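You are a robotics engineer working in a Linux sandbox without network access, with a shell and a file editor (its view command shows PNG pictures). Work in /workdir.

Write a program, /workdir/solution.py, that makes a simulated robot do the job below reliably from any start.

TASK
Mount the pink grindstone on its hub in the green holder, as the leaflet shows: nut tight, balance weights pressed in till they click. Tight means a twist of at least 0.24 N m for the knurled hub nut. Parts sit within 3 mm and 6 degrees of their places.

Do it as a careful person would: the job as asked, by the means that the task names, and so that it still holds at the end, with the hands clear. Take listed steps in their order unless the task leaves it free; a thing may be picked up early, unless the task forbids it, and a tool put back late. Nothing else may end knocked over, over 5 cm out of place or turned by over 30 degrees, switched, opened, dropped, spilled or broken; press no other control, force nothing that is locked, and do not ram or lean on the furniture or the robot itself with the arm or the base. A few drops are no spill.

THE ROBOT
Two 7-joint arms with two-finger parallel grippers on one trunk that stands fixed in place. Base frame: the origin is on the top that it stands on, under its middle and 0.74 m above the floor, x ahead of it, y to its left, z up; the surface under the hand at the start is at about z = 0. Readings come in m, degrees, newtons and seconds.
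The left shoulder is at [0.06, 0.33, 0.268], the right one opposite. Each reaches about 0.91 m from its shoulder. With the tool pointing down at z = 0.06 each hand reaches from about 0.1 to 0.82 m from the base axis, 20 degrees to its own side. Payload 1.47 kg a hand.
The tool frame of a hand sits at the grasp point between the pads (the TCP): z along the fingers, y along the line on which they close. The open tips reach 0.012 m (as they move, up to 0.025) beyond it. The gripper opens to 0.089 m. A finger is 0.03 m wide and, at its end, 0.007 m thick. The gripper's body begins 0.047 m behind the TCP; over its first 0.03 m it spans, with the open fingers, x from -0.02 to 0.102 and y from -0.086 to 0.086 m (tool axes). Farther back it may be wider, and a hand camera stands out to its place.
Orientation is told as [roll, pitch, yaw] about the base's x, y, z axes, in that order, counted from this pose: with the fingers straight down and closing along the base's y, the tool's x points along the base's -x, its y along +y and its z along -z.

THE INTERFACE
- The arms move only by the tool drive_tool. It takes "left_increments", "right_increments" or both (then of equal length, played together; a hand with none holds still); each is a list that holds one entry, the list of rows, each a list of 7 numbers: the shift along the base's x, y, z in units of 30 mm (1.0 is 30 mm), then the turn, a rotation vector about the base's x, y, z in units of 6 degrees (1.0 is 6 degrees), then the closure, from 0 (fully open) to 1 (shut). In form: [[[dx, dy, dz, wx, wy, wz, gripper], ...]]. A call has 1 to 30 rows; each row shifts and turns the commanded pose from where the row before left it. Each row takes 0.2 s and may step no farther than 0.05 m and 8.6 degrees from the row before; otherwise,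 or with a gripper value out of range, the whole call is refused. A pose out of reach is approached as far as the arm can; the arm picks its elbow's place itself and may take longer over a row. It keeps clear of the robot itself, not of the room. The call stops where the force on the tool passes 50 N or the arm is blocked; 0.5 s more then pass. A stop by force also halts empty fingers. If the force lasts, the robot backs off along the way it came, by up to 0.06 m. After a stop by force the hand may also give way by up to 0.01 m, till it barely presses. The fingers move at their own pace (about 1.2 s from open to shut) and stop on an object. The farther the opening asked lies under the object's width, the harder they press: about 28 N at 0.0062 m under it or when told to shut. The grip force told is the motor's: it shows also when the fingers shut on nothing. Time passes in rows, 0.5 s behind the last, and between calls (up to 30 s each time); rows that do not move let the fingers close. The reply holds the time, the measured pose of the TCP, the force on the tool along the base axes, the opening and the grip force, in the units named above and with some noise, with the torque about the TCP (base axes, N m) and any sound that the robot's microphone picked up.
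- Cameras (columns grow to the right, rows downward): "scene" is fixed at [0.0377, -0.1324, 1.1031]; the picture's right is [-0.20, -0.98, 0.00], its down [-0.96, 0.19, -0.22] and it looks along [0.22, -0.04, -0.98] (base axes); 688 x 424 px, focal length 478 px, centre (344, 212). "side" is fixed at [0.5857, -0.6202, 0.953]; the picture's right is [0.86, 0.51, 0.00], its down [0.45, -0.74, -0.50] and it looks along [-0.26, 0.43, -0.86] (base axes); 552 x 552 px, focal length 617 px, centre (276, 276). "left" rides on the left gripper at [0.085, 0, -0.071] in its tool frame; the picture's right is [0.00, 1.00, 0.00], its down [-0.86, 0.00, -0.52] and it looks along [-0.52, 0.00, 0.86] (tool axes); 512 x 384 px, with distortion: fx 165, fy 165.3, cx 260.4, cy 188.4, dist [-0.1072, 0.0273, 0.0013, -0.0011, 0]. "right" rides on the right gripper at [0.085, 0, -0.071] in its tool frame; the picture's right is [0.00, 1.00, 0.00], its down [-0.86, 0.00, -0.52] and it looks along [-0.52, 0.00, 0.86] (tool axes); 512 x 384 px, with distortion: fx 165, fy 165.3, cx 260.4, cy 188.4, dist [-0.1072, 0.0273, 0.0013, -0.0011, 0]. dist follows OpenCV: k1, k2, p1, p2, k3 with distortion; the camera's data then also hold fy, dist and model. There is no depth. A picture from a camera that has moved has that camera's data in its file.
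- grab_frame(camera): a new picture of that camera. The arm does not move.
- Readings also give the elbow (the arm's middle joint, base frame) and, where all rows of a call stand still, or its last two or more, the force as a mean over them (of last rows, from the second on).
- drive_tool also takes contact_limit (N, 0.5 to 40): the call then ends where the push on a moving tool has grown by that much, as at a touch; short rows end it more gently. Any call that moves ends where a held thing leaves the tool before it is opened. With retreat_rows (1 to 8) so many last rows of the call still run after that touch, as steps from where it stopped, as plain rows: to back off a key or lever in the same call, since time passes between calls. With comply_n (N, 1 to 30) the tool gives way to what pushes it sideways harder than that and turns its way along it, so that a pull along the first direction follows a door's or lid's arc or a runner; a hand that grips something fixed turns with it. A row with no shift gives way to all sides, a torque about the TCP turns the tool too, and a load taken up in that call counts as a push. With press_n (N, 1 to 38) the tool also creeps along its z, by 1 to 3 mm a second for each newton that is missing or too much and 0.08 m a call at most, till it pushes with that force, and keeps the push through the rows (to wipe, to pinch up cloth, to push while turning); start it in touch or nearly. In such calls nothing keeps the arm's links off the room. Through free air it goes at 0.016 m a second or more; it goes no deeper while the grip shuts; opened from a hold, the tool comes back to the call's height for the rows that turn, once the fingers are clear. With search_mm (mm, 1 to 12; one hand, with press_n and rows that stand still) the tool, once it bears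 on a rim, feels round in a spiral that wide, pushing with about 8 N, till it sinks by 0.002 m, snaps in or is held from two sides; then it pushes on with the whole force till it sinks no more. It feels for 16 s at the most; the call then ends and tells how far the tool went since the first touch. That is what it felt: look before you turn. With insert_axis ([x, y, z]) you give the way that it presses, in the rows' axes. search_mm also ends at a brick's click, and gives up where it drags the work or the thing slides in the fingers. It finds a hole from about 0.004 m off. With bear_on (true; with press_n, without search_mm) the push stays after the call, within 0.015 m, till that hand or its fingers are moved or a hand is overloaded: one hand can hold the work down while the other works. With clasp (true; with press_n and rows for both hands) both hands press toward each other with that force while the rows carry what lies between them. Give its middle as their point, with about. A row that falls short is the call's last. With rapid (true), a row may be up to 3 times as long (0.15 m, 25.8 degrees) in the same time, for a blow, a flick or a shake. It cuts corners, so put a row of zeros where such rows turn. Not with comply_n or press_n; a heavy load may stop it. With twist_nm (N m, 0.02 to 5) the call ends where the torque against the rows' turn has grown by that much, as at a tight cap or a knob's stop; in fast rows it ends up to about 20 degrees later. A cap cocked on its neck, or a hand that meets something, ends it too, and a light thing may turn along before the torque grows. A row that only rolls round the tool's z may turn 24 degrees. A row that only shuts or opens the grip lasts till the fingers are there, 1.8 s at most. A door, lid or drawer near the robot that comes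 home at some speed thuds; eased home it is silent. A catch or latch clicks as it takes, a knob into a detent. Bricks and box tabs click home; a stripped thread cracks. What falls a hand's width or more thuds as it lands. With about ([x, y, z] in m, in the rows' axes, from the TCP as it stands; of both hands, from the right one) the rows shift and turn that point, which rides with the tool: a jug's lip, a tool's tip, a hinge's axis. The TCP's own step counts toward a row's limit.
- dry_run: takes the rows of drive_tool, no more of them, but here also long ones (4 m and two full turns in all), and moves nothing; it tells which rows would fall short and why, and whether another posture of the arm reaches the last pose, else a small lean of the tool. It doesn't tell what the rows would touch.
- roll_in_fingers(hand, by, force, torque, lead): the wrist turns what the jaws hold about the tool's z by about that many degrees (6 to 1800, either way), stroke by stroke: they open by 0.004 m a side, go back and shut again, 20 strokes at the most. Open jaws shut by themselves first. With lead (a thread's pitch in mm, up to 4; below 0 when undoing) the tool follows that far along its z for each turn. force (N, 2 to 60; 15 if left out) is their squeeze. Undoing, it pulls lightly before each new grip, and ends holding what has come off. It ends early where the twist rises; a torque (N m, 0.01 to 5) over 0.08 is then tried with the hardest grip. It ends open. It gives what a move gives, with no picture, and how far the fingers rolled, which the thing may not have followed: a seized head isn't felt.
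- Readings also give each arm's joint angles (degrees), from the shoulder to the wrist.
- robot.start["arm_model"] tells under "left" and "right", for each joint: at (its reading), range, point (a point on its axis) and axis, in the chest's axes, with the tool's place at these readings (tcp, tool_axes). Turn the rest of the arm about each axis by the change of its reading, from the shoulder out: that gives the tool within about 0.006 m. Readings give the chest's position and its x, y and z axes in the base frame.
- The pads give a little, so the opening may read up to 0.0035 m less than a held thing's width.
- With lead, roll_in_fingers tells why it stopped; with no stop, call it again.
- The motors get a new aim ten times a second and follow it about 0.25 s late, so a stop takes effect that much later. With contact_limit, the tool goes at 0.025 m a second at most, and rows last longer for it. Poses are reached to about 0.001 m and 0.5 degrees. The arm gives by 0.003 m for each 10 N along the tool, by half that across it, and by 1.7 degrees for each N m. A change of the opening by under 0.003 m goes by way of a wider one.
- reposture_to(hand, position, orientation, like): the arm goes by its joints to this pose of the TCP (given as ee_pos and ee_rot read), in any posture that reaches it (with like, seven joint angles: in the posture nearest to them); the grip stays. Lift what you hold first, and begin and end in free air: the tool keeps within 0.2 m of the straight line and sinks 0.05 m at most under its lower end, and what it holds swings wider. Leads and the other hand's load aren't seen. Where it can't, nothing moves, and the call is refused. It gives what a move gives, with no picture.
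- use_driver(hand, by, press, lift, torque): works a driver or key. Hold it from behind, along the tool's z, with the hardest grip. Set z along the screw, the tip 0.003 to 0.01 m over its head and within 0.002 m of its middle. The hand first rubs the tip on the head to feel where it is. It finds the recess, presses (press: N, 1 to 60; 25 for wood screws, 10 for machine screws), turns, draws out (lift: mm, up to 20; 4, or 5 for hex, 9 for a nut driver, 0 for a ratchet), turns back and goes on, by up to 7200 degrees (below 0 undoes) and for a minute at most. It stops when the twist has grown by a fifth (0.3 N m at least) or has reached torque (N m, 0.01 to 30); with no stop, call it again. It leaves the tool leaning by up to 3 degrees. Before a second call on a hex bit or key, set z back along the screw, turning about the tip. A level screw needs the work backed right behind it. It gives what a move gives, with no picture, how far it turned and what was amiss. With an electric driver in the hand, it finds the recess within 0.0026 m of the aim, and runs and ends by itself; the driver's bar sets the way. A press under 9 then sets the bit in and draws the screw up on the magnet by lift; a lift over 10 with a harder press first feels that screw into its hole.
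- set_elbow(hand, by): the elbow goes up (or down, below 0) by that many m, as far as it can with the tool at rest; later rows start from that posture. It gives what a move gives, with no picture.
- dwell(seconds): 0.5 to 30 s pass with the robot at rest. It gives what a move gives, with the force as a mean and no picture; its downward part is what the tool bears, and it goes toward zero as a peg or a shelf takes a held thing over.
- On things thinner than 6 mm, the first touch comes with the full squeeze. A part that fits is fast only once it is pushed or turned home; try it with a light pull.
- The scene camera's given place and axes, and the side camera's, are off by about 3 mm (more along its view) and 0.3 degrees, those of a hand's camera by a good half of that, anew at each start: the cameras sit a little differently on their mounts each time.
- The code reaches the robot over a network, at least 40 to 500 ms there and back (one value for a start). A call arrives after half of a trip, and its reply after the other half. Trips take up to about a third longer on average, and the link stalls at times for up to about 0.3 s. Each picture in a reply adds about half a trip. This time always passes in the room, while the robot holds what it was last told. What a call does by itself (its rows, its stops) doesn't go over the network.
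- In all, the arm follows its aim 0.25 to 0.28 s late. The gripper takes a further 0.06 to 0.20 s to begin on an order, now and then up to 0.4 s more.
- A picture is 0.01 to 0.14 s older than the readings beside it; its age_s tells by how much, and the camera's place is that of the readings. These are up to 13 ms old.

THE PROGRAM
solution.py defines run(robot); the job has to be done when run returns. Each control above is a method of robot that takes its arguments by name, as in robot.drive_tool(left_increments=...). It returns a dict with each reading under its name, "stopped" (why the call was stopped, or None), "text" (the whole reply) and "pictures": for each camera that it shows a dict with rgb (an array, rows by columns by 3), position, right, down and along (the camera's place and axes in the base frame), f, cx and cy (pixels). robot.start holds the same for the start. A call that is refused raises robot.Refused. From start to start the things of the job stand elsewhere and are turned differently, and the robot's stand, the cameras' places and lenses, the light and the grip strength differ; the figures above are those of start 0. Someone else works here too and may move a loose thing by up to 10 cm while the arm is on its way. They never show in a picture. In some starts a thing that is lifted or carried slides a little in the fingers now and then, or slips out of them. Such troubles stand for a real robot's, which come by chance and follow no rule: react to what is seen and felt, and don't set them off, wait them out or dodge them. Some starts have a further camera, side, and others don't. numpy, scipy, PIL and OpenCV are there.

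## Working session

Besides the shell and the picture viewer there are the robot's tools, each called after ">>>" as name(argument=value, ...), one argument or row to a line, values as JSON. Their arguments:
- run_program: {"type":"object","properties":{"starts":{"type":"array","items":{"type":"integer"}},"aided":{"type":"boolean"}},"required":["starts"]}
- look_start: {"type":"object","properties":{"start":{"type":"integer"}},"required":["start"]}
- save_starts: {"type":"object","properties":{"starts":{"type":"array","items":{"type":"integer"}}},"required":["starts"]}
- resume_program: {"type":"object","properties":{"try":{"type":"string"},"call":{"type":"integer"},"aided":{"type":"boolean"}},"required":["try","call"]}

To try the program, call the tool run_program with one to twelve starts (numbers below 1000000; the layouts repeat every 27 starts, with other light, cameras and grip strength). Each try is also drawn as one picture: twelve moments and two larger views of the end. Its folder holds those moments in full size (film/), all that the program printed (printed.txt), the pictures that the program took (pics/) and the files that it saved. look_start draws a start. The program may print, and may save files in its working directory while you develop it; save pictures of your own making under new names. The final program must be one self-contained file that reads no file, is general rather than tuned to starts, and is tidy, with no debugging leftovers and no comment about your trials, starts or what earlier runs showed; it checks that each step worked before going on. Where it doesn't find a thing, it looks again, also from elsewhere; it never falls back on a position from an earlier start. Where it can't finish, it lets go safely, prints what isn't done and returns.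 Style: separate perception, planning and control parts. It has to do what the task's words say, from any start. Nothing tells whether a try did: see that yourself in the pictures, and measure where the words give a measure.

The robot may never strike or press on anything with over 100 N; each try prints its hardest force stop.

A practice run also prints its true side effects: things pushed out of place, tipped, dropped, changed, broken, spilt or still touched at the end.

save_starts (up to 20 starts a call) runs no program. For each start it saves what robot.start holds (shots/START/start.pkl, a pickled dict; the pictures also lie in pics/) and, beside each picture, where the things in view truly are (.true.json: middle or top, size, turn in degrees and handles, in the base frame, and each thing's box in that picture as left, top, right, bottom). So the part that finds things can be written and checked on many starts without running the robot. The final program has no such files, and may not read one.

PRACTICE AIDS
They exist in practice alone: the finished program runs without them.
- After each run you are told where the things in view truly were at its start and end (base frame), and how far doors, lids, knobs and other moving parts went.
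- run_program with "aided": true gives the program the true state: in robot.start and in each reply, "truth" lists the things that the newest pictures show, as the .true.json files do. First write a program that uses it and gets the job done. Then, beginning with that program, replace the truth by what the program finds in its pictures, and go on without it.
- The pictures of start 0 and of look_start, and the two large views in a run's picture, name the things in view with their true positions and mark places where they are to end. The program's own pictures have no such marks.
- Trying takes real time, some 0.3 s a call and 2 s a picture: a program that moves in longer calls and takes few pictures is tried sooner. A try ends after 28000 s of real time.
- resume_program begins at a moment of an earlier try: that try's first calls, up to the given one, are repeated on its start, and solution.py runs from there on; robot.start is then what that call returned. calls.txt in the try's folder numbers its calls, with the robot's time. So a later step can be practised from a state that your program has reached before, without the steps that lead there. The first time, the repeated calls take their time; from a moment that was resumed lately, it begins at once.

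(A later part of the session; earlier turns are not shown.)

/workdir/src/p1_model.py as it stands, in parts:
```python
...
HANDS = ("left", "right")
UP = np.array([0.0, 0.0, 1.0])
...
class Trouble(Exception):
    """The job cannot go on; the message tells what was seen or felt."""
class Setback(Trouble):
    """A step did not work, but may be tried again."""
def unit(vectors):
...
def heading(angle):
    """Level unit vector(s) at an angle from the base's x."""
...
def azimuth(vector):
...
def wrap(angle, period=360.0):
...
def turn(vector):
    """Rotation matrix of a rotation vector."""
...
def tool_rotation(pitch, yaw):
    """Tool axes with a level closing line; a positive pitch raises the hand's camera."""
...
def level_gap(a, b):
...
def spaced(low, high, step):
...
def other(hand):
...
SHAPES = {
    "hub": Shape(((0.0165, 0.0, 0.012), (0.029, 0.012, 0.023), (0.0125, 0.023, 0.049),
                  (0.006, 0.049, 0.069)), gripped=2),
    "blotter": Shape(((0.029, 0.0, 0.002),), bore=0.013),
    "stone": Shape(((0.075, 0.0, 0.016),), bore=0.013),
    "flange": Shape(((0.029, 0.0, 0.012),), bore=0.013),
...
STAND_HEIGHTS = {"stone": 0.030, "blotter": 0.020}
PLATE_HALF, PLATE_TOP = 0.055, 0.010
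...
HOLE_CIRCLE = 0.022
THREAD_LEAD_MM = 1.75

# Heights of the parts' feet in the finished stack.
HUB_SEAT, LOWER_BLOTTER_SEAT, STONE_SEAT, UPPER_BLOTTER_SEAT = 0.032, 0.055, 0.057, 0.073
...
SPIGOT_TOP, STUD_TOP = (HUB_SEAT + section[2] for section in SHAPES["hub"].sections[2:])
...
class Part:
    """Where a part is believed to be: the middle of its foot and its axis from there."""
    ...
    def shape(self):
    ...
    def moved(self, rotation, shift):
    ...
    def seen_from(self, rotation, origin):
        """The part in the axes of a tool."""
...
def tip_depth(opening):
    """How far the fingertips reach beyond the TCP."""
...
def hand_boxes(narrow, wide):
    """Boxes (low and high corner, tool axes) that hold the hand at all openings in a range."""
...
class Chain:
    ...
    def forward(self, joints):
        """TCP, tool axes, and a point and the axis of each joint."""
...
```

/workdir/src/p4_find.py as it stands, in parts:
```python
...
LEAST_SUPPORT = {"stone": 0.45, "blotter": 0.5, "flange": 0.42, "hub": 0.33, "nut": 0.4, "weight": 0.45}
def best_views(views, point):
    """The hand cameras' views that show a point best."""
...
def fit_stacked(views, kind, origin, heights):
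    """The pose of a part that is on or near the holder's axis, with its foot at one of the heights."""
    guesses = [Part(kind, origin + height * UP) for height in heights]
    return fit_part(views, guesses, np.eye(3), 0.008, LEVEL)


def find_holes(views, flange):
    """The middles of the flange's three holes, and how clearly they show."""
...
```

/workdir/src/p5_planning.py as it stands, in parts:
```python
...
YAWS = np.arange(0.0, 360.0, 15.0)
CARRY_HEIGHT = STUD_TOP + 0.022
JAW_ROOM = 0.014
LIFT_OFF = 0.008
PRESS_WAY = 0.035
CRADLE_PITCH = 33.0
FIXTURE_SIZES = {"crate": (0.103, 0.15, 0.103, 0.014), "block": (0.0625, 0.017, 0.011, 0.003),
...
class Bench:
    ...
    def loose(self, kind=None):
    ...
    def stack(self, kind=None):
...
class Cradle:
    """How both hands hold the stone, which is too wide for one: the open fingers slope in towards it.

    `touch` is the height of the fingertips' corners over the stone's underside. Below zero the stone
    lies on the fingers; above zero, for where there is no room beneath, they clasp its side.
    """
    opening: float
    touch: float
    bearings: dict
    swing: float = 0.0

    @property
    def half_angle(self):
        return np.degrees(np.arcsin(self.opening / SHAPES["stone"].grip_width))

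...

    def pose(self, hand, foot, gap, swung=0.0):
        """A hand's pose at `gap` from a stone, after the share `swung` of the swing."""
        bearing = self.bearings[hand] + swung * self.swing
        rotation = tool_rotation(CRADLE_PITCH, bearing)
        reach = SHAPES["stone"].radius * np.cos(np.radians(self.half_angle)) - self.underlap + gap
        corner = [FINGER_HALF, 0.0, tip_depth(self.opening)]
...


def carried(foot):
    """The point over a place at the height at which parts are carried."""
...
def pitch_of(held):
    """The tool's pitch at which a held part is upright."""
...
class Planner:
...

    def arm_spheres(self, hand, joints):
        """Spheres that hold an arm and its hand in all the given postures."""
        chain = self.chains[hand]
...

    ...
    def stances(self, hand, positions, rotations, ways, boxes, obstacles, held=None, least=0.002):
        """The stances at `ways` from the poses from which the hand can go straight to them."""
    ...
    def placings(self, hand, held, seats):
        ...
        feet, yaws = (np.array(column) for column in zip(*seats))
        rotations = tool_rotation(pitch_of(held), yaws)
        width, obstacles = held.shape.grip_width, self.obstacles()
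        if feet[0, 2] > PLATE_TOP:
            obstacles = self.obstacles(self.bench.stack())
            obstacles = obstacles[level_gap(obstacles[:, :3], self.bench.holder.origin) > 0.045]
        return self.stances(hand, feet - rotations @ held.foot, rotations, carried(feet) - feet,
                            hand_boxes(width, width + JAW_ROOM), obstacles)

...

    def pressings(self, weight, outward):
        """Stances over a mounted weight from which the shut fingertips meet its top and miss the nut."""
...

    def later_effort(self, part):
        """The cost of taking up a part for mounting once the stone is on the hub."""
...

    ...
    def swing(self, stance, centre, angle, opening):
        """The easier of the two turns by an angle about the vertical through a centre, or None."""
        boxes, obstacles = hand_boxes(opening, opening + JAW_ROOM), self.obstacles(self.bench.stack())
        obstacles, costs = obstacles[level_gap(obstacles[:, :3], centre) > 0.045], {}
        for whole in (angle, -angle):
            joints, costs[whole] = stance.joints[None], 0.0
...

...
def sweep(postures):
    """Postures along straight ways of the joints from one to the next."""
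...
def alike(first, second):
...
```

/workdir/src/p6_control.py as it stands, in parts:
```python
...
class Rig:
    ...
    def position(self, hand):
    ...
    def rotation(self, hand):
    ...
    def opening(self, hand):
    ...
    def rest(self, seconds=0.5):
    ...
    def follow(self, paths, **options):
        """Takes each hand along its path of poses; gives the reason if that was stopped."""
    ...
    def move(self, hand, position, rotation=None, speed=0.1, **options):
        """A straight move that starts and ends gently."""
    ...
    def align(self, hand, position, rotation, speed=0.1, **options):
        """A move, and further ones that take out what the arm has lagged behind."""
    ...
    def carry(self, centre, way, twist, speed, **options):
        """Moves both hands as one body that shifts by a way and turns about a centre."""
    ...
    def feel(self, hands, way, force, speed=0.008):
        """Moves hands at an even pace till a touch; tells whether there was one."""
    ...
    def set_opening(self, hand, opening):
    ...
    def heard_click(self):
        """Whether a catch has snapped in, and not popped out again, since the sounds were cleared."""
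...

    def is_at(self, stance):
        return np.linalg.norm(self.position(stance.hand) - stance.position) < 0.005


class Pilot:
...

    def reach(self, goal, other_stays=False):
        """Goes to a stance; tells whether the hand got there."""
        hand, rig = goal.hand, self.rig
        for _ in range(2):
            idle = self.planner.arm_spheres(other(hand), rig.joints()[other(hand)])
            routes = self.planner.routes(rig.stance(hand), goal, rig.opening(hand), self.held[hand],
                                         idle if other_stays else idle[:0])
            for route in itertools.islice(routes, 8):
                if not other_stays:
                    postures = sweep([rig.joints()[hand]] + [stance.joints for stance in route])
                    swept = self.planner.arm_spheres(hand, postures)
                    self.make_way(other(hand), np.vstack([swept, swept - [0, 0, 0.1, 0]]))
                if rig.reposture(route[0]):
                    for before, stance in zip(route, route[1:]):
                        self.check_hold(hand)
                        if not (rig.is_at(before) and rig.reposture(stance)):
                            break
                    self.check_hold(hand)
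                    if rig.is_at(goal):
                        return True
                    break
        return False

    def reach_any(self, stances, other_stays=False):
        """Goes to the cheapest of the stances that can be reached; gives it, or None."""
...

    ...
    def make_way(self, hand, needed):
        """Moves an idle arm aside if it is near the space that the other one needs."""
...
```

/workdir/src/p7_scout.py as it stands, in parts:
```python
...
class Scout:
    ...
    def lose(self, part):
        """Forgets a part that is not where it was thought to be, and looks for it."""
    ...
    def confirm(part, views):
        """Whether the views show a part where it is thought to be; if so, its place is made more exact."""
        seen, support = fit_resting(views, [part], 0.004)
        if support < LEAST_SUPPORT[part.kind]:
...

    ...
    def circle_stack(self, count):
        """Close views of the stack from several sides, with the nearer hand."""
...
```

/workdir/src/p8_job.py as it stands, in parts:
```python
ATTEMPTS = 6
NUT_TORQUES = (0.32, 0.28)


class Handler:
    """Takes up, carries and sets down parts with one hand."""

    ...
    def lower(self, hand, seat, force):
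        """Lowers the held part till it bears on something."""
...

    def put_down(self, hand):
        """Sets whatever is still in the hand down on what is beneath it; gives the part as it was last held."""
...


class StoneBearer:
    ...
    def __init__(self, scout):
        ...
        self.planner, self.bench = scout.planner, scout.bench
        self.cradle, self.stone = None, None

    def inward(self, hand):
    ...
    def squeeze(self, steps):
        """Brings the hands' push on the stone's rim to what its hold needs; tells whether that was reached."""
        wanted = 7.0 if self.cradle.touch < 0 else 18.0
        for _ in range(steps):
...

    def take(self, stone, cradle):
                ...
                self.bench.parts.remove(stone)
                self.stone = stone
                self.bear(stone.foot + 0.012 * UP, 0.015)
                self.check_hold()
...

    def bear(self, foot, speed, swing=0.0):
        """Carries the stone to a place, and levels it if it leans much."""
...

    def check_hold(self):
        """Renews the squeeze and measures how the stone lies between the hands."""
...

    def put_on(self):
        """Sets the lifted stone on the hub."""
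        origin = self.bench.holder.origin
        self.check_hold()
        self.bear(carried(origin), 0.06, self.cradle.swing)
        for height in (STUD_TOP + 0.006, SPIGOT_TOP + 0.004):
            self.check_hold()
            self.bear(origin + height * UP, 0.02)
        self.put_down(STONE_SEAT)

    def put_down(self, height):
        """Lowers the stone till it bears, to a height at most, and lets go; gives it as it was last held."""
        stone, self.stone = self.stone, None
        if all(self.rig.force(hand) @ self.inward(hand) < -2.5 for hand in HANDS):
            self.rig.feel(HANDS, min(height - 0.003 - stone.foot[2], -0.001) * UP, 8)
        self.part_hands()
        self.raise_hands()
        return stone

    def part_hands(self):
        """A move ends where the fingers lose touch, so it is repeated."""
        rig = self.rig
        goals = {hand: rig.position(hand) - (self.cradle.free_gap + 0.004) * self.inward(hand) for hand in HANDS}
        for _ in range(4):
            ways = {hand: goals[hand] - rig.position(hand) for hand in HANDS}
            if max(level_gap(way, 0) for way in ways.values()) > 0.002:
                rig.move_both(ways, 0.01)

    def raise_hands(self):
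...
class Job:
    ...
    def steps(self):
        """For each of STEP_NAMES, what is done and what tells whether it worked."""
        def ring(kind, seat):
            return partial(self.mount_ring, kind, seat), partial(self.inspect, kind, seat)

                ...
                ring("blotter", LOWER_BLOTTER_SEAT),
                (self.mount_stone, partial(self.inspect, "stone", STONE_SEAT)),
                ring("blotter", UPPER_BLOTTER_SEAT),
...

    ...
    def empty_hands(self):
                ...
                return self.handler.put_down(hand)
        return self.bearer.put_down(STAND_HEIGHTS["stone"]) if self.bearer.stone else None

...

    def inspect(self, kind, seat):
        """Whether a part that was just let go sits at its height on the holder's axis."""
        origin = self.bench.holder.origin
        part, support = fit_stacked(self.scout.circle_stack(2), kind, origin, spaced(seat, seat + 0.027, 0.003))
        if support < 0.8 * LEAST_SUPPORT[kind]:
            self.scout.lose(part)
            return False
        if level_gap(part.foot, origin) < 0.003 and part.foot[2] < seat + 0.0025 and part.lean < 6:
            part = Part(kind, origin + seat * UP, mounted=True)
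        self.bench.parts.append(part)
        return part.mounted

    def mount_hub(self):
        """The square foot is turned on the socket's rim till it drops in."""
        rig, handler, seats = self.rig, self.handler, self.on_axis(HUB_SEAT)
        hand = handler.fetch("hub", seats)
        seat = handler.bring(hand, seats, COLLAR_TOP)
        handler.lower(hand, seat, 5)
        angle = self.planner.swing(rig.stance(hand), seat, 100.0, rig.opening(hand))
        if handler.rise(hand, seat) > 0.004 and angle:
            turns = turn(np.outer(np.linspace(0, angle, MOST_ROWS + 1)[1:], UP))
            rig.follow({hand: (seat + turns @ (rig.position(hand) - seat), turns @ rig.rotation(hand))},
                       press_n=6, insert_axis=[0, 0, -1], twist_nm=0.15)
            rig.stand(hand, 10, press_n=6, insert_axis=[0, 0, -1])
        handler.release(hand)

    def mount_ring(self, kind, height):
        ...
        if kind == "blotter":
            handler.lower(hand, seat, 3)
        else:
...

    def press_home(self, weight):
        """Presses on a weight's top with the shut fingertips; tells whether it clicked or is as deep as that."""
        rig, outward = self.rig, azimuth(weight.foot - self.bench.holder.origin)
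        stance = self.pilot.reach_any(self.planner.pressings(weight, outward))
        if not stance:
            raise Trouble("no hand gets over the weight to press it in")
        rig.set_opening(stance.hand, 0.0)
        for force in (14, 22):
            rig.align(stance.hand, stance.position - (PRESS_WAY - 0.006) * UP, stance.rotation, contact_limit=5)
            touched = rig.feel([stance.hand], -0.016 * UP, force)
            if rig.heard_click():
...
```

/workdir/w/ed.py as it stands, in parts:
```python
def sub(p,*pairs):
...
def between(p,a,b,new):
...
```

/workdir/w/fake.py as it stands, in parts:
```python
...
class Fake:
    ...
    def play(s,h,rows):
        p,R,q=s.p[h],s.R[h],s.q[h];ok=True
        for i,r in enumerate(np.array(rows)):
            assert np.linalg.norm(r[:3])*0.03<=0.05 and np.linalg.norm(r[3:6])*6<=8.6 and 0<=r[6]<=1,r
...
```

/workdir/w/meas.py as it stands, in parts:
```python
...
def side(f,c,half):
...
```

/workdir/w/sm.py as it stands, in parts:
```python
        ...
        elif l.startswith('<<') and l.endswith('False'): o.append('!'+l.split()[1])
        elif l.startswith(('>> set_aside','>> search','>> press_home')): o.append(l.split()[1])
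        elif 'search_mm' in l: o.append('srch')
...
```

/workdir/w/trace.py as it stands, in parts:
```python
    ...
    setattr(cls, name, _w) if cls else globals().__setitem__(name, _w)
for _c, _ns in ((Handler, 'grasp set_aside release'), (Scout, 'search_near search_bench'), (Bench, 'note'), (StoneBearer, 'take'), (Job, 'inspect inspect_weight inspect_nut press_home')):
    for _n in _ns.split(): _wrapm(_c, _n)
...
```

```bash
cd /workdir/w && python3 - <<'E'
from ed import *
between('src/p8_job.py','    def bear(self','    def check_hold','''    def bear(self, foot, speed, swung=0.0):
        """Carries the stone to a place and a share of the swing, and levels it if it leans much.

        The robot stops when a finger loses touch; the hold is then checked before going on.
        """
        rig = self.rig
        for _ in range(ATTEMPTS):
            lean = np.degrees(np.cross(self.stone.axis, UP))
            swing = np.mean([wrap(self.cradle.bearings[hand] + swung * self.cradle.swing - azimuth(-self.inward(hand)))
                             for hand in HANDS])
            held = [self.stone.seen_from(rig.rotation(hand), rig.position(hand)) for hand in HANDS]
            stopped = rig.carry(self.stone.foot, foot - self.stone.foot,
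                                swing * UP + unit(lean) * max(np.linalg.norm(lean) - 2.0, 0), speed)
            self.stone = Part("stone", np.mean([part.moved(rig.rotation(hand), rig.position(hand)).foot
                                                for part, hand in zip(held, HANDS)], axis=0))
            if not stopped:
                return
            self.check_hold()
        raise Setback("the arms were stopped again and again while they carried the stone")

    def bears_weight(self):
        self.rig.rest()
        return sum(self.rig.force(hand)[2] for hand in HANDS) < -0.55 * STONE_WEIGHT

''')
between('src/p8_job.py','    def put_on(self','    def part_hands','''    def put_on(self):
        """Sets the lifted stone on the hub."""
        for height, speed in ((CARRY_HEIGHT, 0.05), (STUD_TOP + 0.006, 0.02), (SPIGOT_TOP + 0.004, 0.02)):
            self.check_hold()
            self.bear(self.bench.holder.origin + height * UP, speed, swung=1.0)
        self.put_down(STONE_SEAT)

    def put_back(self):
        """Takes the stone back to where it came from if it is still held; gives it as it was last held."""
        if level_gap(self.stone.foot, self.bench.holder.origin) > 0.01 and self.bears_weight():
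            self.rig.carry(self.stone.foot, (self.source - self.stone.foot) * [1, 1, 0], np.zeros(3), 0.03)
            self.stone = Part("stone", self.source * [1, 1, 0] + self.stone.foot * UP)
        return self.put_down(self.source[2])

    def put_down(self, height):
        """Lowers the stone, to a height at most, till its weight is taken, and lets go; gives it as last held."""
        stone, self.stone = self.stone, None
        lowest = self.rig.position("left")[2] + height - 0.003 - stone.foot[2]
        for _ in range(3):
            way = lowest - self.rig.position("left")[2]
            if way > -0.002 or not self.bears_weight():
                break
            self.rig.feel(HANDS, way * UP, 8)
        self.part_hands()
        self.raise_hands()
        return stone

''')
between('src/p8_job.py','    def inspect(self','    def mount_hub','''    def inspect(self, kind, seat):
        """Whether a part that was just let go sits at its height on the holder's axis."""
        origin, (most_rise, most_lean) = self.bench.holder.origin, SEAT_TOLERANCES[kind]
        part, support = fit_stacked(self.scout.circle_stack(2), kind, origin, spaced(seat, seat + 0.027, 0.003))
        if support < 0.8 * LEAST_SUPPORT[kind]:
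            self.scout.lose(part)
            return False
        if level_gap(part.foot, origin) < 0.003 and part.foot[2] < seat + most_rise and part.lean < most_lean:
            part = Part(kind, origin + seat * UP, mounted=True)
        self.bench.parts.append(part)
        return part.mounted

    def inspect_ring(self, kind, seat):
        """As inspect, but a part that has caught on the spigot is first pushed down."""
        origin = self.bench.holder.origin
        if self.inspect(kind, seat):
            return True
        for part in self.bench.loose(kind):
            if level_gap(part.middle, origin) < 0.008:
                self.handler.press(origin + (seat + part.shape.height) * UP, YAWS, SHAPES["hub"].grip_width + 0.009, 5)
                self.bench.parts.remove(part)
                return self.inspect(kind, seat)
        return False

''')
between('src/p8_job.py','    def press_home(self','\n\nSTEP_NAMES','''    def press_home(self, weight):
        """Presses on a weight with shut fingertips that miss the nut; tells whether it clicked or is that deep."""
        outward = azimuth(weight.foot - self.bench.holder.origin)
        point = weight.foot + weight.shape.height * UP + 0.011 * heading(outward)
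        for force in (14, 24):
            rise = self.handler.press(point, outward + np.array([0.0, 180.0]), 0.0, force)
            if self.rig.heard_click():
                return True
        return abs(rise) < 0.002
''')
sub('src/p8_job.py','''    def put_down(self, hand):''','''    def press(self, point, yaws, opening, force):
        """Feels down with the fingertips towards a point of the stack; tells how far over it they met something."""
        stance = self.pilot.reach_any(self.planner.pressings(point, yaws, opening))
        if not stance:
            raise Trouble("no hand gets over the stack to press on it")
        rig, hand = self.rig, stance.hand
        rig.set_opening(hand, opening)
        touching, way = point + tip_depth(opening) * UP, STUD_TOP + 0.008 - point[2]
        rig.align(hand, touching + way * UP, stance.rotation, contact_limit=5)
        rig.feel([hand], -(way + 0.003 + 0.0003 * force) * UP, force)
        rise = rig.position(hand)[2] - touching[2]
        rig.move(hand, stance.position, speed=0.05)
        return rise

    def put_down(self, hand):''',
"NUT_TORQUES = (0.32, 0.28)\n",'''NUT_TORQUES = (0.32, 0.28)
# How high and how slanted a seated part may look; one that is not seated stands higher than that.
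SEAT_TOLERANCES = {"hub": (0.005, 6), "blotter": (0.003, 6), "stone": (0.003, 4), "flange": (0.003, 7),
                   "nut": (0.003, 9)}
''',
"self.cradle, self.stone = None, None","self.cradle, self.stone, self.source = None, None, None",
"                self.stone = stone\n                self.bear(stone.foot + 0.012","                self.stone, self.source = stone, stone.foot\n                self.bear(stone.foot + 0.012",
"wanted = 7.0 if","wanted = 9.0 if",
'''self.bearer.put_down(STAND_HEIGHTS["stone"]) if''',"self.bearer.put_back() if",
"partial(self.inspect, kind, seat)","partial(self.inspect_ring, kind, seat)",
'partial(self.inspect, "stone"','partial(self.inspect_ring, "stone"',
"handler.lower(hand, seat, 3)","handler.lower(hand, seat, 5)")
between('src/p5_planning.py','    def pressings','    def later_effort','''    def pressings(self, point, yaws, opening):
        """Stances over the stack from which the fingertips can go straight down to a point."""
        positions = np.tile(point + tip_depth(opening) * UP, (len(yaws), 1))
        return [stance for hand in HANDS for stance in self.stances(
            hand, positions, tool_rotation(0.0, yaws), carried(point) + 0.01 * UP - point,
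            hand_boxes(opening, opening + JAW_ROOM), self.obstacles_round_stack())]

''')
sub('src/p5_planning.py','PRESS_WAY = 0.035\n','',
'''    def arm_spheres(self''','''    def obstacles_round_stack(self):
        obstacles = self.obstacles([part for part in self.bench.parts
                                    if level_gap(part.middle, self.bench.holder.origin) < 0.03])
        return obstacles[level_gap(obstacles[:, :3], self.bench.holder.origin) > 0.045]

    def arm_spheres(self''',
'''        width, obstacles = held.shape.grip_width, self.obstacles()
        if feet[0, 2] > PLATE_TOP:
            obstacles = self.obstacles(self.bench.stack())
            obstacles = obstacles[level_gap(obstacles[:, :3], self.bench.holder.origin) > 0.045]
        return self.stances(hand, feet - rotations @ held.foot, rotations, carried(feet) - feet,
                            hand_boxes(width, width + JAW_ROOM), obstacles)''','''        return self.stances(hand, feet - rotations @ held.foot, rotations, carried(feet) - feet,
                            hand_boxes(width, width + JAW_ROOM), self.obstacles_round_stack())''',
"        rotations = tool_rotation(pitch_of(held), yaws)\n","        rotations, width = tool_rotation(pitch_of(held), yaws), held.shape.grip_width\n",
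'''        boxes, obstacles = hand_boxes(opening, opening + JAW_ROOM), self.obstacles(self.bench.stack())
        obstacles, costs = obstacles[level_gap(obstacles[:, :3], centre) > 0.045], {}
''','''        boxes, obstacles, costs = hand_boxes(opening, opening + JAW_ROOM), self.obstacles_round_stack(), {}
''',
'''    def pose(self, hand, foot, gap, swung=0.0):
        """A hand's pose at `gap` from a stone, after the share `swung` of the swing."""
        bearing = self.bearings[hand] + swung * self.swing
''','''    def pose(self, hand, foot, gap):
        """A hand's pose at `gap` from a stone."""
        bearing = self.bearings[hand]
''',
'''they clasp its side.
''','''they clasp its side.
    On the way to the holder the whole hold turns by `swing`.
''')
sub('src/p1_model.py','THREAD_LEAD_MM = 1.75\n','THREAD_LEAD_MM = 1.75\nSTONE_WEIGHT = 6.2\n')
sub('src/p4_find.py','''    guesses = [Part(kind, origin + height * UP) for height in heights]
''','''    guesses = [Part(kind, origin + height * UP) for height in heights]
    if kind == "blotter":
        guesses += [Part(kind, origin + (SPIGOT_TOP - sunk) * UP, turn(lean * pivot) @ UP)
                    for lean, sunk in ((18, 0.004), (18, 0.012), (40, 0.004)) for pivot in heading(YAWS[::2])]
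''')
sub('src/p7_scout.py','''        """Whether the views show a part where it is thought to be; if so, its place is made more exact."""
''','''        """Makes a part's place more exact; false if the views show that it is not there."""
        if not best_views(views, part.middle):
            return True
''')
between('src/p6_control.py','    def reach(self','    def reach_any','''    def reach(self, goal, other_stays=False):
        """Goes to a stance; tells whether the hand got there."""
        hand, rig = goal.hand, self.rig
        for travel in (rig.reposture, rig.feel_way):
            idle = self.planner.arm_spheres(other(hand), rig.joints()[other(hand)])
            routes = self.planner.routes(rig.stance(hand), goal, rig.opening(hand), self.held[hand],
                                         idle if other_stays else idle[:0])
            for route in itertools.islice(routes, 6):
                if not other_stays:
                    postures = sweep([rig.joints()[hand]] + [stance.joints for stance in route])
                    swept = self.planner.arm_spheres(hand, postures)
                    self.make_way(other(hand), np.vstack([swept, swept - [0, 0, 0.1, 0]]))
                if travel(route[0]):
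                    for before, stance in zip(route, route[1:]):
                        self.check_hold(hand)
                        if not (rig.is_at(before) and travel(stance)):
                            break
                    self.check_hold(hand)
                    if rig.is_at(goal):
                        return True
                    break
        return False

''')
sub('src/p6_control.py','''    def is_at(self, stance):
        return np.linalg.norm(self.position(stance.hand) - stance.position) < 0.005''','''    def feel_way(self, stance):
        """Takes the tool slowly along the way that the joints would make to a stance, till any touch."""
        joints = self.joints()[stance.hand]
        count = int(np.abs(stance.joints - joints).sum() / 2.5) + 2
        positions, rotations, _, _ = self.chains[stance.hand].forward(np.linspace(joints, stance.joints, count))
        positions += np.linspace(self.position(stance.hand) - positions[0], stance.position - positions[-1], count)
        self.follow({stance.hand: (positions, rotations)}, contact_limit=10)
        return True

    def is_at(self, stance):
        return (np.linalg.norm(self.position(stance.hand) - stance.position) < 0.005
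                and alike(self.stance(stance.hand), stance))''')
sub('w/fake.py',"for i,r in enumerate(np.array(rows)):","for i,r in enumerate(np.array(rows)):")
sub('w/trace.py',"(Handler, 'grasp set_aside release')","(Handler, 'grasp set_aside release press'), (Rig, 'feel_way')")
sub('w/sm.py',"'>> press_home'","'>> press','>> feel_way'")
E
OMP_NUM_THREADS=1 python3 fake.py 0 3 20; cd ..; w/build.sh w/dbg.py w/trace.py
```

```text
3 0 255 11s hu:l-15c1 bl:r0c1 st:7 bl:l0c1 fl:l0c0 nu:l15c0 we:l0c0 we:r0c0 we:l0c0
20 0 263 29s hu:l15c1 xmake_w xmake_w bl:r0c1 xmake_w xmake_w st:-5 xmake_w xmake_w bl:r-15c2 xtak xtak fl:l-30c3 nu:l15c2 we:r0c0 xmake_w xmake_w we:r0c0 xmake_w xmake_w we:r-15c1 xmake_w xmake_w
2316 solution.py
```

>>> run_program(
  starts=[3,10,13,12,24,1,4,9,17,22,26,21],
  aided=true,
)

```text
start 3: the program ran to its end; ended at 672 s after 366 calls; force stops 0; side effects: none; picture: runs/018_start3/film.png
truly, at the start (base frame, m): wheel hub middle [0.22, 0.332, 0.035], turned 68.0 degrees; blue card blotter middle [0.417, 0.322, 0.021], turned -116.0 degrees; pink grindstone middle [0.352, -0.205, 0.038], turned -122.0 degrees; blue card blotter middle [0.376, 0.235, 0.021], turned -116.0 degrees; outer flange middle [0.329, 0.069, 0.006], turned -167.0 degrees; knurled hub nut middle [0.109, -0.139, 0.01], turned 11.0 degrees; brass balance weight middle [0.243, -0.005, 0.012], turned 71.0 degrees; brass balance weight middle [0.184, -0.115, 0.012], turned 120.0 degrees; brass balance weight middle [0.346, -0.35, 0.012], turned 64.0 degrees; wheel rest middle [0.352, -0.205, 0.019], turned -122.0 degrees; weight block middle [0.255, -0.31, 0.007], turned -90.0 degrees; leaflet middle [0.596, -0.073, 0.133], turned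 -92.0 degrees; blotter board middle [0.396, 0.278, 0.013], turned -116.0 degrees; black crate middle [0.67, -0.485, 0.052], turned -87.0 degrees
truly, at the end (base frame, m): wheel hub middle [0.33, -0.075, 0.066], turned -1.0 degrees; blue card blotter middle [0.33, -0.074, 0.073], turned 134.0 degrees; pink grindstone middle [0.33, -0.075, 0.065], turned -112.0 degrees; blue card blotter middle [0.33, -0.074, 0.056], turned -86.0 degrees; outer flange middle [0.33, -0.075, 0.08], turned 164.0 degrees; knurled hub nut middle [0.33, -0.075, 0.095], turned -5.0 degrees; brass balance weight middle [0.309, -0.08, 0.091], turned 129.0 degrees; brass balance weight middle [0.336, -0.054, 0.091], turned 178.0 degrees; brass balance weight middle [0.345, -0.091, 0.091], turned 17.0 degrees; weight block middle [0.255, -0.31, 0.007], turned -90.0 degrees; blotter board middle [0.396, 0.278, 0.013], turned -116.0 degrees; wheel rest middle [0.352, -0.204, 0.019], turned -123.0 degrees; leaflet middle [0.596, -0.073, 0.133], turned -92.0 degrees

start 10: the program ran to its end; ended at 754 s after 361 calls; force stops 0; side effects: none; picture: runs/018_start10/film.png
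truly, at the start (base frame, m): wheel hub middle [0.203, 0.226, 0.035], turned -147.0 degrees; blue card blotter middle [0.433, 0.235, 0.021], turned -104.0 degrees; pink grindstone middle [0.369, -0.309, 0.038], turned -99.0 degrees; blue card blotter middle [0.41, 0.142, 0.021], turned -104.0 degrees; outer flange middle [0.279, 0.067, 0.006], turned -123.0 degrees; knurled hub nut middle [0.13, -0.104, 0.01], turned -11.0 degrees; brass balance weight middle [0.21, -0.262, 0.012], turned 159.0 degrees; brass balance weight middle [0.32, -0.198, 0.012], turned -134.0 degrees; brass balance weight middle [0.179, -0.137, 0.012], turned -69.0 degrees; leaflet middle [0.634, -0.068, 0.133], turned -94.0 degrees; wheel rest middle [0.369, -0.309, 0.019], turned -99.0 degrees; blotter board middle [0.422, 0.189, 0.013], turned -104.0 degrees; weight block middle [0.255, -0.31, 0.007], turned -90.0 degrees
truly, at the end (base frame, m): wheel hub middle [0.33, -0.075, 0.066], turned -179.0 degrees; blue card blotter middle [0.33, -0.074, 0.056], turned -102.0 degrees; pink grindstone middle [0.33, -0.075, 0.065], turned -87.0 degrees; blue card blotter middle [0.33, -0.075, 0.073], turned -104.0 degrees; outer flange middle [0.33, -0.075, 0.08], turned -153.0 degrees; knurled hub nut middle [0.33, -0.075, 0.095], turned 18.0 degrees; brass balance weight middle [0.32, -0.056, 0.091], turned 171.0 degrees; brass balance weight middle [0.318, -0.093, 0.091], turned -167.0 degrees; brass balance weight middle [0.352, -0.077, 0.091], turned -86.0 degrees; weight block middle [0.255, -0.31, 0.007], turned -90.0 degrees; wheel rest middle [0.369, -0.309, 0.019], turned -100.0 degrees; blotter board middle [0.422, 0.189, 0.013], turned -104.0 degrees

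start 13: the program ran to its end; ended at 735 s after 384 calls; force stops 0; side effects: none; picture: runs/018_start13/film.png
truly, at the start (base frame, m): wheel hub middle [0.285, 0.4, 0.035], turned -32.0 degrees; blue card blotter middle [0.405, 0.295, 0.021], turned -83.0 degrees; pink grindstone middle [0.343, -0.242, 0.038], turned -78.0 degrees; blue card blotter middle [0.416, 0.199, 0.021], turned -83.0 degrees; outer flange middle [0.269, 0.156, 0.006], turned -163.0 degrees; knurled hub nut middle [0.22, -0.008, 0.01], turned -92.0 degrees; brass balance weight middle [0.206, -0.311, 0.012], turned -134.0 degrees; brass balance weight middle [0.294, -0.4, 0.012], turned -115.0 degrees; brass balance weight middle [0.417, -0.047, 0.012], turned -124.0 degrees; wheel rest middle [0.343, -0.242, 0.019], turned -78.0 degrees; leaflet middle [0.575, 0.047, 0.133], turned -90.0 degrees; blotter board middle [0.411, 0.247, 0.013], turned -83.0 degrees; weight block middle [0.255, -0.31, 0.007], turned -90.0 degrees
truly, at the end (base frame, m): wheel hub middle [0.33, -0.075, 0.066], turned -91.0 degrees; blue card blotter middle [0.33, -0.075, 0.073], turned -114.0 degrees; pink grindstone middle [0.33, -0.075, 0.065], turned -95.0 degrees; blue card blotter middle [0.33, -0.075, 0.056], turned -145.0 degrees; outer flange middle [0.33, -0.076, 0.08], turned 150.0 degrees; knurled hub nut middle [0.33, -0.075, 0.095], turned -95.0 degrees; brass balance weight middle [0.308, -0.075, 0.091], turned -58.0 degrees; brass balance weight middle [0.341, -0.057, 0.091], turned -22.0 degrees; brass balance weight middle [0.341, -0.094, 0.091], turned 177.0 degrees; blotter board middle [0.411, 0.247, 0.013], turned -83.0 degrees; weight block middle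 [0.255, -0.31, 0.007], turned -90.0 degrees; wheel rest middle [0.343, -0.242, 0.019], turned -78.0 degrees; leaflet middle [0.575, 0.047, 0.133], turned -90.0 degrees
Setback: the flange is no longer where it was seen.

start 12: the program ran to its end; ended at 833 s after 379 calls; force stops 0; side effects: none; picture: runs/018_start12/film.png
truly, at the start (base frame, m): wheel hub middle [0.067, -0.199, 0.035], turned 93.0 degrees; blue card blotter middle [0.183, 0.001, 0.021], turned -29.0 degrees; pink grindstone middle [0.487, -0.297, 0.038], turned -61.0 degrees; blue card blotter middle [0.267, -0.046, 0.021], turned -29.0 degrees; outer flange middle [0.118, -0.091, 0.006], turned -81.0 degrees; knurled hub nut middle [0.288, -0.336, 0.01], turned -94.0 degrees; brass balance weight middle [0.452, -0.068, 0.012], turned -43.0 degrees; brass balance weight middle [0.483, -0.103, 0.012], turned -165.0 degrees; brass balance weight middle [0.435, -0.519, 0.012], turned 161.0 degrees; wheel rest middle [0.487, -0.297, 0.019], turned -61.0 degrees; weight block middle [0.47, -0.392, 0.007], turned -45.0 degrees; leaflet middle [0.518, 0.079, 0.133], turned -41.0 degrees; blotter board middle [0.225, -0.022, 0.013], turned -29.0 degrees; black crate middle [0.887, -0.223, 0.052], turned -42.0 degrees
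truly, at the end (base frame, m): wheel hub middle [0.357, -0.173, 0.066], turned 45.0 degrees; blue card blotter middle [0.356, -0.173, 0.073], turned -59.0 degrees; pink grindstone middle [0.356, -0.173, 0.065], turned -66.0 degrees; blue card blotter middle [0.357, -0.173, 0.056], turned -60.0 degrees; outer flange middle [0.356, -0.173, 0.08], turned -22.0 degrees; knurled hub nut middle [0.357, -0.173, 0.095], turned -78.0 degrees; brass balance weight middle [0.348, -0.193, 0.091], turned 6.0 degrees; brass balance weight middle [0.378, -0.17, 0.091], turned 154.0 degrees; brass balance weight middle [0.343, -0.156, 0.091], turned -90.0 degrees; blotter board middle [0.225, -0.022, 0.013], turned -29.0 degrees; weight block middle [0.47, -0.392, 0.007], turned -45.0 degrees; leaflet middle [0.518, 0.079, 0.133], turned -41.0 degrees; wheel rest middle [0.486, -0.297, 0.019], turned -64.0 degrees

start 24: the program ran to its end; ended at 361 s after 234 calls; force stops 0; side effects: none; picture: runs/018_start24/film.png
truly, at the start (base frame, m): wheel hub middle [0.436, 0.293, 0.035], turned 27.0 degrees; blue card blotter middle [0.255, 0.216, 0.021], turned -128.0 degrees; pink grindstone middle [0.28, -0.266, 0.038], turned -85.0 degrees; blue card blotter middle [0.196, 0.14, 0.021], turned -128.0 degrees; outer flange middle [0.127, 0.002, 0.006], turned 96.0 degrees; knurled hub nut middle [0.366, 0.053, 0.01], turned 155.0 degrees; brass balance weight middle [0.225, -0.45, 0.012], turned -114.0 degrees; brass balance weight middle [0.229, 0.022, 0.012], turned -101.0 degrees; brass balance weight middle [0.374, -0.401, 0.012], turned 26.0 degrees; leaflet middle [0.53, -0.034, 0.133], turned -98.0 degrees; black crate middle [0.62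, -0.485, 0.052], turned -87.0 degrees; wheel rest middle [0.28, -0.266, 0.019], turned -85.0 degrees; weight block middle [0.205, -0.31, 0.007], turned -90.0 degrees; blotter board middle [0.226, 0.178, 0.013], turned -128.0 degrees
truly, at the end (base frame, m): wheel hub middle [0.28, -0.075, 0.066], turned -90.0 degrees; blue card blotter middle [0.28, -0.075, 0.056], turned -171.0 degrees; pink grindstone middle [0.282, -0.078, 0.085], turned -93.0 degrees; blue card blotter middle [0.196, 0.14, 0.021], turned -128.0 degrees; outer flange middle [0.127, 0.002, 0.006], turned 96.0 degrees; knurled hub nut middle [0.366, 0.053, 0.01], turned 155.0 degrees; brass balance weight middle [0.225, -0.45, 0.012], turned -114.0 degrees; brass balance weight middle [0.229, 0.022, 0.012], turned -101.0 degrees; brass balance weight middle [0.374, -0.401, 0.012], turned 26.0 degrees; blotter board middle [0.226, 0.178, 0.013], turned -128.0 degrees; wheel rest middle [0.28, -0.266, 0.019], turned -85.0 degrees; weight block middle [0.205, -0.31, 0.007], turned -90.0 degrees; leaflet middle [0.53, -0.034, 0.133], turned -98.0 degrees; black crate middle [0.62, -0.485, 0.052], turned -87.0 degrees
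Setback: the stone is not firmly between the hands.
Stopped: no loose stone is to be seen in a pose from which it can be mounted. Not done: stone on, second blotter on, outer flange on, nut on the stud, nut tight, first weight in, second weight in, third weight in.

start 1: the program ran to its end; ended at 737 s after 350 calls; force stops 0; side effects: none; picture: runs/018_start1/film.png
truly, at the start (base frame, m): wheel hub middle [0.203, 0.4, 0.035], turned -172.0 degrees; blue card blotter middle [0.176, 0.211, 0.021], turned -112.0 degrees; pink grindstone middle [0.233, -0.278, 0.038], turned -113.0 degrees; blue card blotter middle [0.14, 0.122, 0.021], turned -112.0 degrees; outer flange middle [0.304, 0.023, 0.006], turned 25.0 degrees; knurled hub nut middle [0.337, -0.124, 0.01], turned 72.0 degrees; brass balance weight middle [0.139, -0.068, 0.012], turned -166.0 degrees; brass balance weight middle [0.217, 0.049, 0.012], turned 154.0 degrees; brass balance weight middle [0.405, -0.086, 0.012], turned 151.0 degrees; leaflet middle [0.539, -0.077, 0.133], turned -86.0 degrees; black crate middle [0.57, -0.485, 0.052], turned -87.0 degrees; wheel rest middle [0.233, -0.278, 0.019], turned -113.0 degrees; blotter board middle [0.158, 0.167, 0.013], turned -112.0 degrees; weight block middle [0.155, -0.31, 0.007], turned -90.0 degrees
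truly, at the end (base frame, m): wheel hub middle [0.23, -0.075, 0.066], turned 88.0 degrees; blue card blotter middle [0.23, -0.075, 0.073], turned -177.0 degrees; pink grindstone middle [0.23, -0.075, 0.065], turned -115.0 degrees; outer flange middle [0.23, -0.075, 0.08], turned 22.0 degrees; knurled hub nut middle [0.23, -0.075, 0.095], turned 57.0 degrees; brass balance weight middle [0.238, -0.096, 0.091], turned -55.0 degrees; brass balance weight middle [0.243, -0.058, 0.091], turned 116.0 degrees; brass balance weight middle [0.208, -0.072, 0.091], turned 144.0 degrees; blotter board middle [0.158, 0.167, 0.013], turned -112.0 degrees; wheel rest middle [0.233, -0.278, 0.019], turned -113.0 degrees; weight block middle [0.155, -0.31, 0.007], turned -90.0 degrees; black crate middle [0.57, -0.485, 0.052], turned -87.0 degrees; leaflet middle [0.539, -0.077, 0.133], turned -86.0 degrees

start 4: the program ran to its end; ended at 469 s after 255 calls; force stops 0; side effects: none; picture: runs/018_start4/film.png
truly, at the start (base frame, m): wheel hub middle [0.247, 0.367, 0.035], turned 60.0 degrees; blue card blotter middle [0.408, 0.318, 0.021], turned -87.0 degrees; pink grindstone middle [0.335, -0.221, 0.038], turned -74.0 degrees; blue card blotter middle [0.413, 0.222, 0.021], turned -87.0 degrees; outer flange middle [0.183, 0.08, 0.006], turned 33.0 degrees; knurled hub nut middle [0.315, 0.043, 0.01], turned -157.0 degrees; brass balance weight middle [0.2, -0.411, 0.012], turned 138.0 degrees; brass balance weight middle [0.405, -0.37, 0.012], turned 67.0 degrees; brass balance weight middle [0.105, -0.225, 0.012], turned -14.0 degrees; leaflet middle [0.631, -0.075, 0.133], turned -98.0 degrees; blotter board middle [0.41, 0.27, 0.013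], turned -87.0 degrees; wheel rest middle [0.335, -0.221, 0.019], turned -74.0 degrees; weight block middle [0.255, -0.31, 0.007], turned -90.0 degrees
truly, at the end (base frame, m): wheel hub middle [0.33, -0.075, 0.066], turned 0.0 degrees; blue card blotter middle [0.33, -0.074, 0.073], turned -132.0 degrees; pink grindstone middle [0.329, -0.075, 0.065], turned -74.0 degrees; blue card blotter middle [0.329, -0.075, 0.056], turned -105.0 degrees; outer flange middle [0.183, 0.08, 0.006], turned 33.0 degrees; knurled hub nut middle [0.315, 0.043, 0.01], turned -157.0 degrees; brass balance weight middle [0.2, -0.411, 0.012], turned 138.0 degrees; brass balance weight middle [0.405, -0.37, 0.012], turned 67.0 degrees; brass balance weight middle [0.105, -0.225, 0.012], turned -14.0 degrees; blotter board middle [0.41, 0.27, 0.013], turned -87.0 degrees; weight block middle [0.255, -0.31, 0.007], turned -90.0 degrees; wheel rest middle [0.336, -0.221, 0.019], turned -74.0 degrees
Setback: the hub slipped out of the left hand.
Setback: the hub is no longer where it was seen.
Stopped: no loose blotter is to be seen in a pose from which it can be mounted. Not done: second blotter on, outer flange on, nut on the stud, nut tight, first weight in, second weight in, third weight in.

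start 9: the program ran to its end; ended at 725 s after 412 calls; force stops 0; side effects: none; picture: runs/018_start9/film.png
truly, at the start (base frame, m): wheel hub middle [0.294, -0.062, 0.035], turned -104.0 degrees; blue card blotter middle [0.144, 0.092, 0.021], turned -31.0 degrees; pink grindstone middle [0.525, -0.268, 0.038], turned -62.0 degrees; blue card blotter middle [0.226, 0.042, 0.021], turned -31.0 degrees; outer flange middle [0.207, -0.186, 0.006], turned -121.0 degrees; knurled hub nut middle [0.594, -0.334, 0.01], turned -158.0 degrees; brass balance weight middle [0.285, -0.323, 0.012], turned -103.0 degrees; brass balance weight middle [0.274, -0.23, 0.012], turned -8.0 degrees; brass balance weight middle [0.437, -0.128, 0.012], turned 101.0 degrees; leaflet middle [0.534, 0.056, 0.133], turned -49.0 degrees; wheel rest middle [0.525, -0.268, 0.019], turned -62.0 degrees; weight block middle [0.47, -0.393, 0.007], turned -45.0 degrees; blotter board middle [0.185, 0.067, 0.013], turned -31.0 degrees
truly, at the end (base frame, m): wheel hub middle [0.357, -0.173, 0.066], turned -45.0 degrees; blue card blotter middle [0.357, -0.173, 0.056], turned -61.0 degrees; pink grindstone middle [0.358, -0.173, 0.065], turned -64.0 degrees; blue card blotter middle [0.357, -0.173, 0.073], turned -47.0 degrees; outer flange middle [0.358, -0.174, 0.08], turned -106.0 degrees; knurled hub nut middle [0.357, -0.173, 0.095], turned -176.0 degrees; brass balance weight middle [0.373, -0.158, 0.091], turned -91.0 degrees; brass balance weight middle [0.337, -0.168, 0.091], turned -56.0 degrees; brass balance weight middle [0.363, -0.195, 0.091], turned 0.0 degrees; blotter board middle [0.185, 0.067, 0.013], turned -31.0 degrees; leaflet middle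 [0.534, 0.056, 0.133], turned -49.0 degrees; weight block middle [0.47, -0.393, 0.007], turned -45.0 degrees
Setback: the hub is no longer where it was seen.

start 17: the program ran to its end; ended at 452 s after 237 calls; force stops 0; side effects: none; picture: runs/018_start17/film.png
truly, at the start (base frame, m): wheel hub middle [0.161, -0.083, 0.035], turned -50.0 degrees; blue card blotter middle [0.165, 0.151, 0.021], turned -49.0 degrees; pink grindstone middle [0.512, -0.32, 0.038], turned -65.0 degrees; blue card blotter middle [0.228, 0.079, 0.021], turned -49.0 degrees; outer flange middle [0.147, -0.198, 0.006], turned 57.0 degrees; knurled hub nut middle [0.459, -0.122, 0.01], turned -172.0 degrees; brass balance weight middle [0.257, -0.099, 0.012], turned -95.0 degrees; brass balance weight middle [0.402, -0.248, 0.012], turned -47.0 degrees; brass balance weight middle [0.352, -0.369, 0.012], turned 104.0 degrees; leaflet middle [0.475, 0.059, 0.133], turned -47.0 degrees; weight block middle [0.47, -0.393, 0.007], turned -45.0 degrees; wheel rest middle [0.512, -0.32, 0.019], turned -65.0 degrees; blotter board middle [0.197, 0.115, 0.013], turned -49.0 degrees
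truly, at the end (base frame, m): wheel hub middle [0.357, -0.173, 0.066], turned -44.0 degrees; blue card blotter middle [0.357, -0.173, 0.056], turned -105.0 degrees; pink grindstone middle [0.357, -0.174, 0.065], turned -65.0 degrees; blue card blotter middle [0.228, 0.079, 0.021], turned -49.0 degrees; outer flange middle [0.147, -0.198, 0.006], turned 57.0 degrees; knurled hub nut middle [0.459, -0.122, 0.01], turned -172.0 degrees; brass balance weight middle [0.257, -0.099, 0.012], turned -95.0 degrees; brass balance weight middle [0.402, -0.248, 0.012], turned -47.0 degrees; brass balance weight middle [0.352, -0.369, 0.012], turned 104.0 degrees; blotter board middle [0.197, 0.115, 0.013], turned -49.0 degrees; leaflet middle [0.475, 0.059, 0.133], turned -47.0 degrees
Stopped: no hand can take up the blotter at [0.228 0.079 0.021]. Not done: second blotter on, outer flange on, nut on the stud, nut tight, first weight in, second weight in, third weight in.

start 22: the program ran to its end; ended at 412 s after 285 calls; force stops 0; side effects: none; picture: runs/018_start22/film.png
truly, at the start (base frame, m): wheel hub middle [0.118, 0.157, 0.035], turned 64.0 degrees; blue card blotter middle [0.479, 0.085, 0.021], turned -86.0 degrees; pink grindstone middle [0.384, -0.358, 0.038], turned -87.0 degrees; blue card blotter middle [0.486, -0.011, 0.021], turned -86.0 degrees; outer flange middle [0.364, 0.004, 0.006], turned 108.0 degrees; knurled hub nut middle [0.312, -0.29, 0.01], turned -116.0 degrees; brass balance weight middle [0.151, -0.081, 0.012], turned 78.0 degrees; brass balance weight middle [0.252, -0.098, 0.012], turned 126.0 degrees; wheel rest middle [0.384, -0.358, 0.019], turned -87.0 degrees; blotter board middle [0.483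, 0.037, 0.013], turned -86.0 degrees; weight block middle [0.255, -0.41, 0.007], turned -90.0 degrees; black crate middle [0.67, -0.585, 0.052], turned -87.0 degrees; leaflet middle [0.634, -0.148, 0.133], turned -89.0 degrees
truly, at the end (base frame, m): wheel hub middle [0.33, -0.175, 0.066], turned 0.0 degrees; blue card blotter middle [0.329, -0.176, 0.073], turned -98.0 degrees; pink grindstone middle [0.329, -0.175, 0.065], turned -78.0 degrees; blue card blotter middle [0.329, -0.175, 0.056], turned -102.0 degrees; outer flange middle [0.329, -0.175, 0.08], turned 76.0 degrees; knurled hub nut middle [0.297, -0.342, 0.015], turned 160.0 degrees; brass balance weight middle [0.151, -0.081, 0.012], turned 78.0 degrees; brass balance weight middle [0.252, -0.098, 0.012], turned 126.0 degrees; weight block middle [0.253, -0.411, 0.007], turned -88.0 degrees; wheel rest middle [0.385, -0.358, 0.019], turned -88.0 degrees; blotter board middle [0.483, 0.037, 0.013], turned -86.0 degrees
Setback: the flange is no longer where it was seen.
Setback: the nut slipped out of the right hand.
Stopped: no loose nut is to be seen in a pose from which it can be mounted. Not done: nut on the stud, nut tight, first weight in, second weight in, third weight in.

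start 26: the program ran to its end; ended at 372 s after 219 calls; force stops 0; side effects: none; picture: runs/018_start26/film.png
truly, at the start (base frame, m): wheel hub middle [0.193, -0.258, 0.035], turned -50.0 degrees; blue card blotter middle [0.222, 0.099, 0.021], turned -74.0 degrees; pink grindstone middle [0.494, -0.25, 0.038], turned -32.0 degrees; blue card blotter middle [0.248, 0.007, 0.021], turned -74.0 degrees; outer flange middle [0.108, 0.011, 0.006], turned 42.0 degrees; knurled hub nut middle [0.369, -0.311, 0.01], turned -4.0 degrees; brass balance weight middle [0.409, -0.474, 0.006], turned -31.0 degrees; brass balance weight middle [0.26, -0.19, 0.012], turned -117.0 degrees; brass balance weight middle [0.429, -0.366, 0.012], turned 48.0 degrees; leaflet middle [0.533, 0.089, 0.133], turned -36.0 degrees; wheel rest middle [0.494, -0.25, 0.019], turned -32.0 degrees; weight block middle [0.424, -0.439, 0.007], turned -33.0 degrees; blotter board middle [0.235, 0.053, 0.013], turned -74.0 degrees
truly, at the end (base frame, m): wheel hub middle [0.357, -0.173, 0.066], turned -45.0 degrees; blue card blotter middle [0.357, -0.173, 0.056], turned -149.0 degrees; pink grindstone middle [0.357, -0.173, 0.065], turned -31.0 degrees; blue card blotter middle [0.357, -0.173, 0.073], turned -134.0 degrees; outer flange middle [0.108, 0.011, 0.006], turned 42.0 degrees; knurled hub nut middle [0.369, -0.311, 0.01], turned -4.0 degrees; brass balance weight middle [0.409, -0.474, 0.006], turned -31.0 degrees; brass balance weight middle [0.26, -0.19, 0.012], turned -117.0 degrees; brass balance weight middle [0.429, -0.366, 0.012], turned 48.0 degrees; blotter board middle [0.235, 0.053, 0.013], turned -74.0 degrees; weight block middle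 [0.424, -0.439, 0.007], turned -33.0 degrees; wheel rest middle [0.495, -0.249, 0.019], turned -33.0 degrees; leaflet middle [0.533, 0.089, 0.133], turned -36.0 degrees
Stopped: no loose blotter is to be seen in a pose from which it can be mounted. Not done: second blotter on, outer flange on, nut on the stud, nut tight, first weight in, second weight in, third weight in.

start 21: the program ran to its end; ended at 385 s after 233 calls; force stops 0; side effects: none; picture: runs/018_start21/film.png
truly, at the start (base frame, m): wheel hub middle [0.155, 0.03, 0.035], turned 144.0 degrees; blue card blotter middle [0.34, 0.331, 0.021], turned -91.0 degrees; pink grindstone middle [0.374, -0.246, 0.038], turned -86.0 degrees; blue card blotter middle [0.338, 0.235, 0.021], turned -91.0 degrees; outer flange middle [0.209, 0.269, 0.006], turned -139.0 degrees; knurled hub nut middle [0.239, 0.085, 0.01], turned -141.0 degrees; brass balance weight middle [0.421, -0.02, 0.012], turned -160.0 degrees; brass balance weight middle [0.097, -0.241, 0.012], turned 76.0 degrees; brass balance weight middle [0.448, -0.142, 0.012], turned 27.0 degrees; wheel rest middle [0.374, -0.246, 0.019], turned -86.0 degrees; leaflet middle [0.587, -0.098, 0.133], turned -89.0 degrees; blotter board middle [0.339, 0.283, 0.013], turned -91.0 degrees; weight block middle [0.255, -0.31, 0.007], turned -90.0 degrees
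truly, at the end (base frame, m): wheel hub middle [0.33, -0.075, 0.066], turned 90.0 degrees; blue card blotter middle [0.329, -0.075, 0.073], turned -150.0 degrees; pink grindstone middle [0.329, -0.076, 0.065], turned -69.0 degrees; blue card blotter middle [0.329, -0.076, 0.056], turned -155.0 degrees; outer flange middle [0.209, 0.269, 0.006], turned -139.0 degrees; knurled hub nut middle [0.239, 0.085, 0.01], turned -141.0 degrees; brass balance weight middle [0.421, -0.02, 0.012], turned -160.0 degrees; brass balance weight middle [0.097, -0.241, 0.012], turned 76.0 degrees; brass balance weight middle [0.448, -0.142, 0.012], turned 27.0 degrees; blotter board middle [0.339, 0.283, 0.013], turned -91.0 degrees; leaflet middle [0.587, -0.098, 0.133], turned -89.0 degrees; weight block middle [0.255, -0.31, 0.007], turned -90.0 degrees; wheel rest middle [0.375, -0.246, 0.019], turned -86.0 degrees; black crate middle [0.67, -0.485, 0.052], turned -87.0 degrees
Stopped: no loose blotter is to be seen in a pose from which it can be mounted. Not done: second blotter on, outer flange on, nut on the stud, nut tight, first weight in, second weight in, third weight in.
```

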